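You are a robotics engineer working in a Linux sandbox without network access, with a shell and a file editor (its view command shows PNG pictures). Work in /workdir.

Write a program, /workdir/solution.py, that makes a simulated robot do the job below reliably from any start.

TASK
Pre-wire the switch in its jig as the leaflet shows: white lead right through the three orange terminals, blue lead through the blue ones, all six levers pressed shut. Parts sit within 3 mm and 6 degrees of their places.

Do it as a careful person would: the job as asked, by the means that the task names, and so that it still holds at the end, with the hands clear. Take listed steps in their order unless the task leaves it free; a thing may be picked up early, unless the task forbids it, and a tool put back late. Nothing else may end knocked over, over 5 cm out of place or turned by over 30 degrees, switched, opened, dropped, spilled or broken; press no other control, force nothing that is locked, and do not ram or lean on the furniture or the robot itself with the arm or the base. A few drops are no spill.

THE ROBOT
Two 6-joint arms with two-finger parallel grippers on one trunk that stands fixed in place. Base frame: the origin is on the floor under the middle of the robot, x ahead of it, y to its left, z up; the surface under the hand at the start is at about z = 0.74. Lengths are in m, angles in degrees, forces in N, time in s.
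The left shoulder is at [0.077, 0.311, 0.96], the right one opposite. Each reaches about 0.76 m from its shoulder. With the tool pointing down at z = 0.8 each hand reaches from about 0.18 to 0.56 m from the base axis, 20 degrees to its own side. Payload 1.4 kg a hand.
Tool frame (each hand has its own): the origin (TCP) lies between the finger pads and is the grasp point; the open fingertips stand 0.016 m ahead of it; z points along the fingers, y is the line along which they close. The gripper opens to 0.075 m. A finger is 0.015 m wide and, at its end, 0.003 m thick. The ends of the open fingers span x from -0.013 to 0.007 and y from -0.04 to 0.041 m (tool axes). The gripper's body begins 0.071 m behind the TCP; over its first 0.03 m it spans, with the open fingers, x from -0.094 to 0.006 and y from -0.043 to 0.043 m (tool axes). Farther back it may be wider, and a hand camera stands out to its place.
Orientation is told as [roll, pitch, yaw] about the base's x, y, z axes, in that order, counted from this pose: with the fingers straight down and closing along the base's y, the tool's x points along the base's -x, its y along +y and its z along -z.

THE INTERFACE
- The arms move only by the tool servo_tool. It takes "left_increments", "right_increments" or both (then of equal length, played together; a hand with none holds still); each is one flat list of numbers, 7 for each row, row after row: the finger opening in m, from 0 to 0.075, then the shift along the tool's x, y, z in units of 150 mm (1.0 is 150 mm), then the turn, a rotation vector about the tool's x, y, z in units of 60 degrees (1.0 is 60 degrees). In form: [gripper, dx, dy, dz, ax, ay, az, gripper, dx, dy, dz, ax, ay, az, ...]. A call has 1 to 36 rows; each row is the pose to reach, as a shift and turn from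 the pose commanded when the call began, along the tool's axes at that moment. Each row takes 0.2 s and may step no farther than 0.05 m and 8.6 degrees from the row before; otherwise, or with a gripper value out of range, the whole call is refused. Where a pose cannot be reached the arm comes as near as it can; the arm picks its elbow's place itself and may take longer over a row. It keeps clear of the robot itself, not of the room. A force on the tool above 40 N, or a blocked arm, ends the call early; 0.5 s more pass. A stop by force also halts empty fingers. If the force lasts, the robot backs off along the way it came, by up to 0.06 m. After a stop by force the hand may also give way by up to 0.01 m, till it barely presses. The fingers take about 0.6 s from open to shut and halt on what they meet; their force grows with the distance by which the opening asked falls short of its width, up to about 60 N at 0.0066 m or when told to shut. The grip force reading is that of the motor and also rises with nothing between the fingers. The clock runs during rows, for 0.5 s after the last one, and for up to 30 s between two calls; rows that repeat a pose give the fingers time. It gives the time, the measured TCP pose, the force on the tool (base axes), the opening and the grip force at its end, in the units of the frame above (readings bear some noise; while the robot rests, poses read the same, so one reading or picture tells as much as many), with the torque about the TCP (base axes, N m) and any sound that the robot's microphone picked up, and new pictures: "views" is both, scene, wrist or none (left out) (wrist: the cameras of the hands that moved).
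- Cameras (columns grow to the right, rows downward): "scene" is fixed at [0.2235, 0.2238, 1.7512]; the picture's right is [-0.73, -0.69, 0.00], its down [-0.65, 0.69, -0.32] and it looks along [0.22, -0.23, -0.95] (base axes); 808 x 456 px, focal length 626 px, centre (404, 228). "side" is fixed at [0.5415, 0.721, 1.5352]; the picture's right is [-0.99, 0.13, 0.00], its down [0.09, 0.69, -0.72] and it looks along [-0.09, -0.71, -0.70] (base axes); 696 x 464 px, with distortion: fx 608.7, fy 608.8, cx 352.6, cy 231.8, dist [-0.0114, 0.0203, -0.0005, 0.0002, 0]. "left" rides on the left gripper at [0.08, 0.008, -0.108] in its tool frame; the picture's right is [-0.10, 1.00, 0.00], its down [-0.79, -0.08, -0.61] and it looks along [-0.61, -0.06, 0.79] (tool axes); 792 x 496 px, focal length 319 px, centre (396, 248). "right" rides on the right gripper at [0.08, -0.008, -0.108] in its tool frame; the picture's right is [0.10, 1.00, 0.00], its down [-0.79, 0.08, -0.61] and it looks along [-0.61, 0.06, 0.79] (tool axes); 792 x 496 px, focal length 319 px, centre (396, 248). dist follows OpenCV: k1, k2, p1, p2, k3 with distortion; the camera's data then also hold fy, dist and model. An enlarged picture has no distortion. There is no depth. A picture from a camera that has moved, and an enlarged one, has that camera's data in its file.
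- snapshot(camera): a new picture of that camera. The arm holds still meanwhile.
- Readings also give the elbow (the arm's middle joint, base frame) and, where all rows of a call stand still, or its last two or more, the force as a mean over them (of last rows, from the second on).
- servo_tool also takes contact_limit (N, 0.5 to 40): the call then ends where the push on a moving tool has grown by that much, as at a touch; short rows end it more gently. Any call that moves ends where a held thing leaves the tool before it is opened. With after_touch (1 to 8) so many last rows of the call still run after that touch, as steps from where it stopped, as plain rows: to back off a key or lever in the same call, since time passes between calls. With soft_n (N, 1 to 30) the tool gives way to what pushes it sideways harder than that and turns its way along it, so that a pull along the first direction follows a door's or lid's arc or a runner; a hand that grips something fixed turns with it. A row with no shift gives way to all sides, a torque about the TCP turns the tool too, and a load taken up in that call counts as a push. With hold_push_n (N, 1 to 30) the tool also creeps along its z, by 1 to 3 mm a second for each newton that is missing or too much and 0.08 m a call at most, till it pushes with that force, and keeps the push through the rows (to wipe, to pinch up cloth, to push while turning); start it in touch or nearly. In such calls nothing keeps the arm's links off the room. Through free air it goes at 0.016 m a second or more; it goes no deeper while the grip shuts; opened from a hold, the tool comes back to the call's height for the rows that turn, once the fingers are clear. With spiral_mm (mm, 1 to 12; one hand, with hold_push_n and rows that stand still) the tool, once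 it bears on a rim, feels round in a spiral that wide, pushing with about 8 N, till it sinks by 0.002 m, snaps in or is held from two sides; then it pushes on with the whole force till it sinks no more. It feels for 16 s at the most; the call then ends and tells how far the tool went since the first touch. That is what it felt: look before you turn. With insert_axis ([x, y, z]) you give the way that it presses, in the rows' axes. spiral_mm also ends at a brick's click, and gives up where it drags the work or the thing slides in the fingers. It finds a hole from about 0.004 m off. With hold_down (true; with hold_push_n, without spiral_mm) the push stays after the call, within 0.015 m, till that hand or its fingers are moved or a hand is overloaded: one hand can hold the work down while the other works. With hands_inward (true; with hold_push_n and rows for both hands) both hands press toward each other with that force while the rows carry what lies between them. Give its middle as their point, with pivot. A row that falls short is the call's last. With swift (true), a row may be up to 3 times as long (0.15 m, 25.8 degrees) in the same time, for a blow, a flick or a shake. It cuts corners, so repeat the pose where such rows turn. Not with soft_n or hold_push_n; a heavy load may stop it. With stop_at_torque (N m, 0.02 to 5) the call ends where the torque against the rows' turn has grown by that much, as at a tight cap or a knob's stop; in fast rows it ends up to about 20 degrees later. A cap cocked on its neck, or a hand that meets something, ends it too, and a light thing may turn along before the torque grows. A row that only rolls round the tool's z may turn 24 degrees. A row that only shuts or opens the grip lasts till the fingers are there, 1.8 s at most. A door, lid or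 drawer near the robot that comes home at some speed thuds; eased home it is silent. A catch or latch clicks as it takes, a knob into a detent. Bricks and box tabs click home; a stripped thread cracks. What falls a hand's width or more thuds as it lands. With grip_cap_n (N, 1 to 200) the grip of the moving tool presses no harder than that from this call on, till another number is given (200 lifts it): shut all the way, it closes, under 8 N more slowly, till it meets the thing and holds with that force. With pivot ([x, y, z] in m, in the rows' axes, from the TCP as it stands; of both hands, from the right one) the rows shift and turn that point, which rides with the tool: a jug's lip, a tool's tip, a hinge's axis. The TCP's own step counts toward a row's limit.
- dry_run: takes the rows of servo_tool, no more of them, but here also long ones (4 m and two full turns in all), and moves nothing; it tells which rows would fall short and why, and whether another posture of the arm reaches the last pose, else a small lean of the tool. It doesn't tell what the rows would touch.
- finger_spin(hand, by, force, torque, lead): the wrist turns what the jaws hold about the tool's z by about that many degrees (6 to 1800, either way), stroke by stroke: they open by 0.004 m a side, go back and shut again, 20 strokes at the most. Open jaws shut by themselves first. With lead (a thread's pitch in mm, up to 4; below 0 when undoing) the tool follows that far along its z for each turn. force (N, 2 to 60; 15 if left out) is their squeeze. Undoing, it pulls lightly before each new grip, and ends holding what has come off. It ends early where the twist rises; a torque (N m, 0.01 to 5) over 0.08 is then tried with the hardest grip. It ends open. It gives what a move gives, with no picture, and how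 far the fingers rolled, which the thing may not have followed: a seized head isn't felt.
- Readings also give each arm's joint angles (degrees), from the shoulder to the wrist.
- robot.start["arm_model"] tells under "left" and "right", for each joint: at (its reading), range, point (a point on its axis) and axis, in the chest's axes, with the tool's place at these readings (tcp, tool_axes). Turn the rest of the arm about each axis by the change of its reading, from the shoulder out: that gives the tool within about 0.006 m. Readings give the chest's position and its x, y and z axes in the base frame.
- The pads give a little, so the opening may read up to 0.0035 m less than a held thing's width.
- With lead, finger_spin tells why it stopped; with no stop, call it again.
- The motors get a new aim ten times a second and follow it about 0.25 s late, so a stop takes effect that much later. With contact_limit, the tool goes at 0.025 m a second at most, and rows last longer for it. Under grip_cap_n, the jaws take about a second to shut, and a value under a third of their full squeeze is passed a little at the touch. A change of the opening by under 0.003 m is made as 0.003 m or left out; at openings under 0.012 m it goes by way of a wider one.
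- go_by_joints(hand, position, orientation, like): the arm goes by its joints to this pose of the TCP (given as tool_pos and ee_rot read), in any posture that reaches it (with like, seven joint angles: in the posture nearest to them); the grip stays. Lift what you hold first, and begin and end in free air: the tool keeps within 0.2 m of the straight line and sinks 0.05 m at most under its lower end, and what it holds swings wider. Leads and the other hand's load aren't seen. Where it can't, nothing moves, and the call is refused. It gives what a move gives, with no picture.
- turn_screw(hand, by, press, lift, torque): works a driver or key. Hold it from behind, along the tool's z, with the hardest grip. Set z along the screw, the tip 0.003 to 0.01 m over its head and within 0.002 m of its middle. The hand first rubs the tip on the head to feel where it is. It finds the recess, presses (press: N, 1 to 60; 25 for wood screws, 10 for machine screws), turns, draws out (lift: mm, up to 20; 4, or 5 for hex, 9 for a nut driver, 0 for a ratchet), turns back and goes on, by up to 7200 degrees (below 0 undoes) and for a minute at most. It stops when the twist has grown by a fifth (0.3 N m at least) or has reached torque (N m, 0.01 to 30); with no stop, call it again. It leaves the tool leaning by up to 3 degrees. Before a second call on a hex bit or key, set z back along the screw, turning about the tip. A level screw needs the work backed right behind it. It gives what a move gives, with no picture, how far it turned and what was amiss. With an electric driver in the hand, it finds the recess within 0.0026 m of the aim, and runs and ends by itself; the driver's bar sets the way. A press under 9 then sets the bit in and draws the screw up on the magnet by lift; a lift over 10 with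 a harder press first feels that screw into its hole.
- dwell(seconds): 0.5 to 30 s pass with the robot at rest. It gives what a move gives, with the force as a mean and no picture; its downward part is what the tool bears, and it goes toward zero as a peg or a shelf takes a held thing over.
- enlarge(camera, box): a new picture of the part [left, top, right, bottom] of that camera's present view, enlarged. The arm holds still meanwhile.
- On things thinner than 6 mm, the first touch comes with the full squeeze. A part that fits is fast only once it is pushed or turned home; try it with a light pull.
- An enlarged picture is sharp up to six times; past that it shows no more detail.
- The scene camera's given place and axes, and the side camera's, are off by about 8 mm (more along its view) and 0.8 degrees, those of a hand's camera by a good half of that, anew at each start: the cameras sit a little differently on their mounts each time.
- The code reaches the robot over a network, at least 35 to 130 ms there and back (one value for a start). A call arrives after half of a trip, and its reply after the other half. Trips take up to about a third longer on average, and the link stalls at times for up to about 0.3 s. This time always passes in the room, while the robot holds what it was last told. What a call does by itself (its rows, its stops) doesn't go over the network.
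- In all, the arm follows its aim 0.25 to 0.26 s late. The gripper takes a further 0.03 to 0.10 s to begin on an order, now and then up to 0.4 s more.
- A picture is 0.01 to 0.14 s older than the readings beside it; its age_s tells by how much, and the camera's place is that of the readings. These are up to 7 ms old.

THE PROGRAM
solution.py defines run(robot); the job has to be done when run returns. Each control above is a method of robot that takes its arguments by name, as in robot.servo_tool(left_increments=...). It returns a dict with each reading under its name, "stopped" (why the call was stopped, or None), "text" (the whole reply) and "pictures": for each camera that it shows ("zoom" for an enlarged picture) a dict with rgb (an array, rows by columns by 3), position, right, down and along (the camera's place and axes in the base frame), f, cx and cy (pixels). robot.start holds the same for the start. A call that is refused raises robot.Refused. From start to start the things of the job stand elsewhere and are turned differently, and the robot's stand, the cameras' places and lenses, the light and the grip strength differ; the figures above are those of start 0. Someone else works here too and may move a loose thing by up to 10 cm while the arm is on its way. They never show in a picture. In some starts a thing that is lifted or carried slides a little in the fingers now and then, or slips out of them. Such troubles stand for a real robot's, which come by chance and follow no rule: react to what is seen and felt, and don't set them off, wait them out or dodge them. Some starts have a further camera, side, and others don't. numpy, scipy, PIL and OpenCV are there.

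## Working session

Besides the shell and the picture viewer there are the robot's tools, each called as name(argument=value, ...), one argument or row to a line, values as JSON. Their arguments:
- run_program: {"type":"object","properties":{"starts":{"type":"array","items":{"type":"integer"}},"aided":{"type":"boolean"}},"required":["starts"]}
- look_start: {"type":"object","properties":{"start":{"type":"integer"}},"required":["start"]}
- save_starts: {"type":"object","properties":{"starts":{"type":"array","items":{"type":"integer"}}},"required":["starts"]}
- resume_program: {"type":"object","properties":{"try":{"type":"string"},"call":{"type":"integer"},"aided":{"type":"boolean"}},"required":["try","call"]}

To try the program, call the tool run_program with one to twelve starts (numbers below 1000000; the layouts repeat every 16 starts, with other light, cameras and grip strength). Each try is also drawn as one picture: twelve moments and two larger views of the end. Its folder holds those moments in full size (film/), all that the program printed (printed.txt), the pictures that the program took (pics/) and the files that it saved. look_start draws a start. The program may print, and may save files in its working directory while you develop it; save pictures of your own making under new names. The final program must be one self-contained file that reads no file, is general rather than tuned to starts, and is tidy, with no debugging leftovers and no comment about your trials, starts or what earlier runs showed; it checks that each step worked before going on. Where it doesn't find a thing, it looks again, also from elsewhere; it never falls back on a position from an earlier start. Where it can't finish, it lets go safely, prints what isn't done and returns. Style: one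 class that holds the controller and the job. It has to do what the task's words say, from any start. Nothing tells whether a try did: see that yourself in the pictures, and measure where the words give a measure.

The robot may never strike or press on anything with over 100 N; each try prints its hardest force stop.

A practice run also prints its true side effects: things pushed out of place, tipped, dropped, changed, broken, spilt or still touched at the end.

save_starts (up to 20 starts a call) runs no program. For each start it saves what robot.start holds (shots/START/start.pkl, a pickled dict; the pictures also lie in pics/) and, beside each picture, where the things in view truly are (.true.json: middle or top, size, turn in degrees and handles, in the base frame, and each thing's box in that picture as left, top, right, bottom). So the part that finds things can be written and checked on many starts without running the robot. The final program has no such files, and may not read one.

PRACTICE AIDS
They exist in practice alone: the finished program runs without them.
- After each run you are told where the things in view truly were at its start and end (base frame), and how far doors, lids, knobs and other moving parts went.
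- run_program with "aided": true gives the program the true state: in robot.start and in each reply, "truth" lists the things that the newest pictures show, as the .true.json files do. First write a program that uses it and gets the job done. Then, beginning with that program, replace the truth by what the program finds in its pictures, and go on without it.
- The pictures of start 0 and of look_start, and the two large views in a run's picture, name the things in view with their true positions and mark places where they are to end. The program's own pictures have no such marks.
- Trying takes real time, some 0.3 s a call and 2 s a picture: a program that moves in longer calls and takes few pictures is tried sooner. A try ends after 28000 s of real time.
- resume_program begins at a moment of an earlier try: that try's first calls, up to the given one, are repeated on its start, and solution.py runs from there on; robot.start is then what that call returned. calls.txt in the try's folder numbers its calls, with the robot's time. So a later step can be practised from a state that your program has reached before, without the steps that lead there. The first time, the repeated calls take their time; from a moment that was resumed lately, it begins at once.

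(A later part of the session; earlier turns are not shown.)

```bash
cd /workdir && cat src/d_job.py
```

```text
    # ------------------------------------------------------------ finding the things

    def calibrate(self, hand):
        """Learns how the hand's camera sits from the open fingertips."""
        self.fingers(hand, WIDE)
        return self.measure(self.look(hand, hand, margin=0.012), hand)

    def identify(self, view, name, near, reach, heights=(0,)):
        """Finds name, turned any way, within reach of the point near, level at one of these heights."""
        view.T, shape, others = self.where(view.camera), self.shape(name), self.others(name)
        turns, spread = np.arange(0, 360, 4) * DEG, np.diag(sigmas(10, 10, 8, 2, 2, 5) ** 2)
        starts = [T for height in heights
                  for T in search(view, shape, pose((*near[:2], BENCH_Z + height)), reach, turns, CELLS[name], 2)]
        fits = [(fit(view, shape, T, others, spread, T), T) for T in starts + [T @ yawed(np.pi) for T in starts]]
        found, T = max(fits, key=lambda pair: pair[0].share)
        if found.share < 0.5:
            return False
        self.enter(name, None, T, sigmas(30, 30, .7, 0 if name in SIDES else .2, .7 if name in SIDES else .2, 10))
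        return self.measure(view, name, [found.T])

    def survey(self):
        """Finds jig, rack and switch in the scene picture."""
        view = self.picture('scene')
        for name in ('jig', 'rack', 'switch'):
            for T in search(view, self.shape(name), pose((0.46, 0, BENCH_Z)), (0.2, 0.42), np.arange(0, 360, 10) * DEG):
                close = self.picture('scene', carry(T, self.shape(name).points), 0.03)
                if self.identify(close, name, T[:3, 3], 0.025):
                    break
            if name == 'rack':
                for lead in SIDES:
                    self.identify(close, lead, self.where('rack')[:3, 3], 0.035, [NOTCH])
        return view

    def map_clutter(self, view):
        """Notes how far each spot of the bench is from things that are no part of this job."""
        view.T, cell = self.where(view.camera), 4 * MM
        grid, odds = overhead(view, np.array([0.54, 0.04, BENCH_Z]), (65, 115), cell)
        ours = np.isfinite(cast(self.others(None), view.T[:3, 3], grid.reshape(-1, 3))[0]).reshape(grid.shape[:2])
        taken = (odds[..., BENCH] + odds[..., DARK] < 0.25) & ~binary_dilation(ours, iterations=4)
        taken = binary_opening(taken, np.ones((2, 2)))
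        taken |= binary_closing(taken, iterations=3)
        unseen = odds.max(-1) < 0.2
        self.clutter = Record(origin=grid[0, 0, :2], cell=cell, low=distance_transform_edt(~(taken | unseen)) * cell,
                              tall=(distance_transform_edt(~taken) - distance_transform_edt(taken)) * cell)

    def prepare(self):
        for hand in HANDS:
            self.park(hand)
            self.calibrate(hand)
        scene = self.survey()
        for hand in HANDS:
            jig = self.where('jig')[:3, 3]
            self.face(hand, jig, self.bearing(hand, jig), 55, 0.28)
            self.spot(self.look(hand, 'jig', margin=0.05), 'jig', 0.05)
            self.park(hand)
        self.map_clutter(scene)

    # ------------------------------------------------------------ picking and placing

    def grasps(self, name):
        """(cost, the tool's pose in the thing's frame) for each way to hold it."""
        if name == 'switch':
            return [(lean / 20 + (yaw % 180) / 300, fingertips((0, 0, 13), yaw, lean))
                    for yaw in (0, 90, 180, 270) for lean in (0, 15, 30)]
        return [(0, fingertips((LEAD_HOLD, 0, -4), 180))]

    def effort(self, hand, T):
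        cost = self.strain(hand, T)
        return cost if cost == np.inf or posture(self.arms[hand], raised(T, 0.05)) is not None else np.inf

    def plan(self, name, start, goals):
        """The easiest hand and grasp to take name from start to one of the (cost, pose) goals."""
        best = Record(cost=np.inf)
        for hand, (cost, grasp) in product(HANDS, self.grasps(name)):
            cost += self.effort(hand, start @ grasp) if cost < best.cost else 0
            for extra, goal in goals:
                if cost + extra < best.cost:
                    total = cost + extra + self.effort(hand, goal @ grasp)
                    if total < best.cost:
                        best = Record(cost=total, hand=hand, grasp=grasp, goal=goal)
        return best

    def free_spots(self, name, height):
        """Poses on the bare bench in front of the jig."""
        things = [carry(self.where(n), self.shape(n).points) for n in THINGS if n != name and n in self.frames]
        spots = np.array([(x, y, BENCH_Z + height) for x in (0.36, 0.32) for y in np.arange(-0.2, 0.21, 0.04)])
        room = norm(spots[:, None, :2] - np.vstack(things)[:, :2], axis=2).min(1)
        room = np.minimum(room, self.clutter_at(spots)[0])
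        chosen = spots[np.argsort(np.abs(spots[:, 1]) - spots[:, 0] - 10 * np.minimum(room, 0.075))[:2]]
        return [pose(spot) @ yawed(yaw * DEG) for spot in chosen for yaw in range(0, 360, 45)]

    def route(self, name, goals):
        """A plan straight to a goal or, where that is too awkward, to a spot from which it is easy."""
        start = self.where(name)
        plan = self.plan(name, start, goals)
        plan.direct = True
        if plan.cost > DETOUR:
            spots = [(DETOUR + self.plan(name, spot, goals).cost, spot) for spot in self.free_spots(name, 0)]
            detour = self.plan(name, start, spots)
            if detour.cost < plan.cost:
                plan, detour.direct = detour, False
        if plan.cost == np.inf:
            raise Mishap(f'the {name} is out of reach')
        return plan

    def pick(self, name, hand, grasp):
        """Takes name up."""
        opening, width = (WIDE, 0.04) if name == 'switch' else (0.024, 0)
        self.park(OTHER[hand])
        self.fingers(hand, opening)
        self.travel(hand, self.hover(hand, self.where(name) @ grasp, 0.09))
        self.loosen(name, sigmas(2, 2, 0, 0, 0, 2))
        if not self.spot(self.look(hand, name, margin=0.03), name, 0.02):
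            raise Mishap(f'the {name} is not where it was')
        self.move(hand, backed(self.where(name) @ grasp, 0.04))
        if not self.measure(self.look(hand, name), name):
            raise Mishap(f'the {name} is not where it was')
        self.move(hand, self.where(name) @ grasp, 0.006)
        if self.fingers(hand, 0) < width:
            raise Mishap(f'the fingers got no hold of the {name}')
        self.attach(name, hand, sigmas(1.5, 1.5, 1, 2, 2, 2))
        if name in SIDES:
            self.square_lead(name, hand)
        self.move(hand, raised(self.where(hand), 0.04))
        self.measure(self.look(hand, name), name)

    def square_lead(self, name, hand):
        """The pads have pushed the lead into the plane between them."""
        T = self.frames[name].T
        along = T[:3, 0] * [1, 0, 1] / norm(T[[0, 2], 0])
        across = np.array([0, np.sign(T[1, 1]), 0])
        self.enter(name, hand, framed([along, across, np.cross(along, across)], T[:3, 3] * [1, 0, 1]), sigmas(2, .5, 2, 0, 2, .7))

    def hover(self, hand, T, distance):
        """The pose as far as can be reached, up to distance, behind T."""
        poses = [backed(T, d) for d in np.linspace(distance, 0.04, 4)]
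        return next((P for P in poses if posture(self.arms[hand], P) is not None), raised(T, 0.05))

    def put(self, name, hand, goal):
        """Sets name down at goal, which is given in the jig's frame, and lets go."""
        def over(height):
            return raised(self.where('jig') @ goal, height) @ inv(self.frames[name].T)

        self.travel(hand, over(0.045))
        for height in (0.045, 0.018):
            self.move(hand, over(height), 0.005)
            view = self.look(hand, name, 'jig')
            self.measure(view, 'jig')
            self.loosen(name, sigmas(1, 1, 1, 2, 2, 2))
            self.measure(view, name)
        self.settle(hand, over(0.04), over(0.018), 'jig', (1.3, 1.3, 4))
        self.move(hand, over(-0.003), 0.005, False)
        self.attach(name, 'jig', sigmas(1, 1, 1, 1, 1, 1))
        self.fingers(hand, WIDE)
        self.move(hand, backed(self.where(hand), 0.07))
        view = self.look(hand, name, 'jig')
        self.measure(view, 'jig')
        return self.measure(view, name)

    # ------------------------------------------------------------ the steps of the job

    def seat_switch(self):
        while True:
            plan = self.route('switch', [(0, self.where('jig') @ pose((0, 0, SEAT)))])
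            goal = inv(self.where('jig')) @ plan.goal
            self.pick('switch', plan.hand, plan.grasp)
            self.put('switch', plan.hand, goal)
            if plan.direct:
                return

    def home(self, name, roll=0):
        """The lead's place in the switch's frame."""
        return pose(np.array(HOME) * [1, SIDES[name], 1] * MM, (roll * DEG, 0, 0))

    def tip(self, name):
        """Where the lead's tip is (mm): how deep in the terminals, and how far beside and above their axis."""
        x, y, z = carry(inv(self.home(name)) @ self.seen_from('switch', name), (-58 * MM, 0, 0)) / MM
        return np.array([STROKE - 58 - x, y, z])

    def thread(self, name):
        plan = self.route(name, [(roll / 15, self.where('switch') @ self.home(name, roll)) for roll in (0, 10, 20, 30)])
        hand, home = plan.hand, inv(self.where('switch')) @ plan.goal

        def at(depth, height=0):
            """The hand's pose with the lead's tip this deep in the terminals."""
            return self.where('switch') @ pose(((STROKE - depth) * MM, 0, height)) @ home @ inv(self.frames[name].T)

        def watch():
            self.measure(self.look(hand, 'jig'), 'jig')
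            view = self.look(OTHER[hand], 'jig', name, margin=0.005)
            for thing in ('jig', 'switch', name):
                self.measure(view, thing)
            self.say('TIP', self.tip(name)); self.tell(name)

        self.pick(name, hand, plan.grasp)
        self.travel(hand, at(STROKE, 0.05))
        view = self.look(hand, 'jig', name)
        for thing in ('jig', 'switch', name):
            self.measure(view, thing)
        self.follow(hand, self.line(hand, [at(-30, 0.03), at(-30, 0.005)]), False)
        mouth = carry(self.where('switch') @ home, (0, 0, 0))
        self.face(OTHER[hand], mouth, heading(self.where('switch')) / DEG + 70, 25, 0.3, self.line(hand, [at(STROKE + 20)], 0.03))
        watch()
        for k in range(4):
            self.stroke(hand, at(-32), at(-5))
            watch()
            if norm(self.tip(name)[1:]) < 1.3:
                break
        for depth in (12, 30, 45, 55, 65):
            self.move(hand, at(depth), 0.005, False)
            self.loosen(name, sigmas(1, .5, .5, 0, 1, 1))
            self.loosen('switch', sigmas(1, .3, .3, .3, .3, .3))
            watch()
            if self.tip(name)[0] < depth - 14:
                break
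        self.attach(name, 'switch', sigmas(1, .5, .5, 0, 1, 1))
        self.move(hand, self.where(hand), free=False)
        self.fingers(hand, 0.014)
        self.move(hand, backed(self.where(hand), 0.04))
        watch()

    def presser(self, side):
        """The hand that best presses this side's levers, and its pose with the fingertips at the switch's origin."""
        options = []
        for hand, lean, roll in product(HANDS, (0, 8, 16, 24), (0, 12, 24, 36)):
            tool = pitched(roll * DEG * (1 if hand == 'right' else -1)) @ fingertips((0, 0, 0), 90, lean)
            poses = [self.where('switch') @ pose(np.array([x, 15 * side, 75]) * MM) @ tool for x in BLOCKS[::2]]
            options.append(((lean / 12) ** 2 + (roll / 24) ** 2 + max(self.strain(hand, T) for T in poses), hand, tool))
        cost, hand, tool = min(options, key=lambda option: option[0])
        if cost == np.inf:
            raise Mishap('the levers are out of reach')
        return hand, tool
```

```bash
cd /workdir && cat dev/wrap.py dev/x8.py dev/show.sh build.sh; ls runs/023_start0 runs/023_start0/film; cat start0/pics/000_scene.json | head -40; ls shots | head -30
```

```text
import time, pickle, sys
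np.set_printoptions(precision=2, suppress=True, linewidth=200)
U = np.repeat([1000, 1 / DEG], 3)
class Dbg(Wiring):
    verbose = False
    def __init__(self, robot):
        self.n = 0; self.lines = []; self.truth = {}; self.log = []
        super().__init__(robot); self.reading = robot.start; self.keep(robot.start)
    def keep(self, r):
        for t in r.get('truth', []): self.truth[t['name']] = t
    def say(self, *a):
        self.lines.append('%6.1f ' % self.reading['time_s'] + ' '.join(str(x) for x in a))
    def flush(self):
        open('dbg.txt', 'w').write('\n'.join(self.lines) + '\n'); pickle.dump(self.log, open('views.pkl', 'wb'))
    def picture(self, camera, about=None, margin=0.015):
        rb = self.robot; me = self
        class P:
            def __getattr__(s, k):
                def f(**kw):
                    r = getattr(rb, k)(**kw); me.keep(r); me.pic = list(r['pictures'].values())[0]; return r
                return f
        self.robot = P()
        try: v = super().picture(camera, about, margin)
        finally: self.robot = rb
        self.n += 1; v.n = self.n; v.im = v.rgb.astype(np.uint8).copy(); v.png = cv2.imencode('.jpg', self.pic['rgb'][:, :, ::-1], [1, 95])[1]
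        cv2.imwrite('v%03d.jpg' % v.n, v.im[:, :, ::-1]); return v
    def state(self):
        return dict(T={n: self.where(n) for n in self.frames}, P=self.covariance.copy(), levers=dict(self.levers), opening={h: a.opening for h, a in self.arms.items()},
                    q={h: a.q.copy() for h, a in self.arms.items()}, parent={n: f.parent for n, f in self.frames.items()}, truth=dict(self.truth))
    def measure(self, view, name, starts=(None,), least=0.5):
        T0 = inv(self.where(view.camera)) @ self.where(name); before = self.state(); t = time.time()
        S = self.doubt(view.camera, name)[1]
        ok = super().measure(view, name, starts, least); f = self.last_fit
        Tc = before['T'][view.camera]; d = twist(inv(Tc @ T0) @ f.T)
        self.say('v%d' % view.n, view.camera, name, 'OK' if ok else 'FAIL', 'share %.2f n %d' % (f.share, f.count), 'inn', d * U, 'sig', np.sqrt(np.diag(S)) * U, 'chi %.1f' % np.sqrt(d @ solve(S, d)))
        v = Record(**vars(view)); v.T = Tc
        e = outline(v, self.shape(name), f.T, [(self.shape(n), before['T'][n]) for n in self.frames if n != name and n in THINGS + HANDS])
        if len(e.pixels):
            off, w = match(v, e, 3)
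            for p, o, k in zip(e.pixels, off, w):
                cv2.circle(view.im, tuple((p * 16).round().astype(int)), 16, (0, 255, 0) if k > .3 and abs(o) < 1.5 else (255, 0, 255) if k > .3 else (255, 0, 0), -1, cv2.LINE_AA, 4)
        cv2.imwrite('v%03d.jpg' % view.n, view.im[:, :, ::-1])
        self.log.append(dict(n=view.n, png=view.png, f=view.f, centre=view.centre, bench=view.bench, camera=view.camera, name=name, ok=ok, share=f.share, before=before, after=self.state(), S=S, fit=f.T, starts=starts))
        return ok
    def note(self, reply):
        super().note(reply); self.keep(reply)
        extra = [k for k in reply if not (k.startswith('stop') or k.startswith('left') or k.startswith('right') or k.startswith('chest') or k in ('time_s', 'text', 'truth', 'pictures', 'stopped'))]
        odd = [l for l in reply['text'].split('\n') if not (l.startswith(('left_', 'right_', 'chest', 'time_s', 'stops so')) or 'joints allow' in l)]
        if odd: self.say('REPLY', odd)
    def report(self, tag, hand, path, **k):
        arm = self.arms[hand]; goal = forward(arm, path[-1])[0]; T = self.where(hand)
        if self.verbose: self.say('  ' + tag, hand, len(path), 'to', goal[:3, 3] * 1000, 'err', (T[:3, 3] - goal[:3, 3]) * 1000, 'dq', (self.joints(hand) - path[-1]) / DEG, 'F', self.reading[hand + '_contact_force'], 'w', round(arm.opening * 1000, 1), k or '')
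    def follow(self, hand, path, *a, **options):
        r = super().follow(hand, path, *a, **options); self.report('follow', hand, path, **options); return r
    def tell(self, name):
        key = {'switch': 'lever-terminal switch', 'white': 'white bridge lead', 'blue': 'blue bridge lead'}[name]
        T = self.where(name); t = self.truth.get(key)
        self.say('TELL', name, carry(T, (0, 0, .014 if name == 'switch' else 0)) * 1000, 'yaw %.1f' % (heading(T) / DEG), 'truth', t and (t['centre'], t['yaw'], t['tilt']), *self.rel(name, key))
    def rel(self, name, key):
        if name == 'switch' or key not in self.truth: return ()
        s = self.truth['lever-terminal switch']; S = pose(s['centre']) @ yawed(s['yaw'] * DEG) @ pose((0, 0, -.014))
        return 'in switch: est', self.seen_from('switch', name)[:3, 3] * 1000, 'true', carry(inv(S), self.truth[key]['centre']) * 1000
def run(robot):
    w = Dbg(robot); w.verbose = True; rec = []
    try:
        w.prepare(); w.seat_switch(); w.tell('switch'); w.say('in jig', twist(w.frames['switch'].T) * U)
        for side, angles in ((1, (15, 25, 35)), (-1, (20, 25, 30))):
          hand, tool = w.presser(side); arm = w.arms[hand]; w.say('presser', hand, tool[:3, 2]); w.park(OTHER[hand]); w.fingers(hand, 0)
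          for k, x in enumerate(BLOCKS[::-1] if hand == 'right' else BLOCKS):
            def at(y, z): return w.where('switch') @ pose(np.array([x, y * side, z]) * MM) @ tool
            if k == 0: w.travel(hand, at(10, 75))
            view = w.look(hand, 'jig'); w.measure(view, 'jig'); w.loosen('switch', sigmas(1, 1, .2, .2, .2, 1)); w.measure(view, 'switch')
            w.settle(hand, at(8, 74), at(13, 51), 'switch', (2.5, 1.5, 3))
            view = w.look(hand, 'jig'); w.measure(view, 'jig'); w.measure(view, 'switch')
            w.say('AT', carry(w.seen_from('switch', hand), TIP) * 1000)
            w.move(hand, at(14, 43), .004, False); q = w.joints(hand)
            a = angles[k] * DEG; d = w.where('switch')[:3, :3] @ [0, side * np.sin(a), -np.cos(a)]
            for F in (2, 3.5, 5, 6.5, 8, 10, 12):
                w.push(hand, q, [F * d] * 4); aim = inverse(arm, arm.stand.T @ arm.command, arm.q)
                r = w.reading; T, P, A = forward(arm, w.joints(hand)); tau = jacobian(P, A, T[:3, 3]).T @ np.r_[r[hand + '_contact_force'], r[hand + '_wrist_torque']]
                rec.append((aim - arm.q, tau))
                w.look(hand, 'switch'); s = w.truth['lever-terminal switch']
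                w.say('F', angles[k], F, 'tip', carry(w.seen_from('switch', hand), TIP) * 1000, 'read', r[hand + '_contact_force'], [k['now'] for n, k in sorted(w.truth.items()) if ('orange t' if side > 0 else 'blue t') in n], s['centre'], s['tilt'])
                if 'click' in r['text']: break
            w.move(hand, w.where(hand), free=False); w.move(hand, at(12, 75), free=False)
            if 'click' in r['text']: w.levers[side, x] = 0
        view = w.look(hand, 'jig'); w.measure(view, 'jig'); w.measure(view, 'switch')
    finally: w.flush(); pickle.dump(rec, open('rec.pkl', 'wb'))
#!/bin/bash
pat=$1; shift
for r in "$@"; do echo == $r; grep -a "$pat" $r/dbg.txt | sed 's/TELL white.*in switch/   /;s/TELL blue.*in switch/   /' | cut -c1-${W:-170}; done
#!/bin/bash
cat src/a_geometry.py src/b_vision.py src/c_control.py src/d_job.py > /tmp/main.py
if [ -n "$1" ]; then sed '/^def run(robot)/,$d' /tmp/main.py | cat - dev/wrap.py "$1" > solution.py; else cp /tmp/main.py solution.py; fi
python3 -c "import ast;ast.parse(open('solution.py').read())"
runs/023_start0:
calls.txt
dbg.txt
film
film.png
pics
printed.txt
rec.pkl
solution.py
v001.jpg
v002.jpg
v003.jpg
v004.jpg
v005.jpg
v006.jpg
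v007.jpg
v008.jpg
v009.jpg
v010.jpg
v011.jpg
v012.jpg
v013.jpg
v014.jpg
v015.jpg
v016.jpg
v017.jpg
v018.jpg
v019.jpg
v020.jpg
v021.jpg
v022.jpg
v023.jpg
v024.jpg
v025.jpg
v026.jpg
v027.jpg
v028.jpg
v029.jpg
v030.jpg
v031.jpg
v032.jpg
v033.jpg
v034.jpg
v035.jpg
v036.jpg
v037.jpg
v038.jpg
v039.jpg
v040.jpg
v041.jpg
v042.jpg
v043.jpg
v044.jpg
v045.jpg
v046.jpg
v047.jpg
v048.jpg
v049.jpg
v050.jpg
v051.jpg
v052.jpg
v053.jpg
v054.jpg
v055.jpg
v056.jpg
v057.jpg
v058.jpg
v059.jpg
v060.jpg
v061.jpg
v062.jpg
v063.jpg
v064.jpg
v065.jpg
v066.jpg
v067.jpg
v068.jpg
v069.jpg
v070.jpg
views.pkl

runs/023_start0/film:
00_0s.png
01_17s.png
02_39s.png
03_55s.png
04_75s.png
05_92s.png
06_111s.png
07_134s.png
08_158s.png
09_175s.png
10_208s.png
11_234s.png
{"position": [0.2235, 0.2238, 1.7512], "right": [-0.7284, -0.6851, 0.0], "down": [-0.6497, 0.6907, -0.3176], "along": [0.2176, -0.2313, -0.9482], "f": 626.4, "cx": 404.0, "cy": 228.0, "age_s": 0.095}0
1
10
11
12
13
14
15
2
3
4
5
6
7
8
9
```

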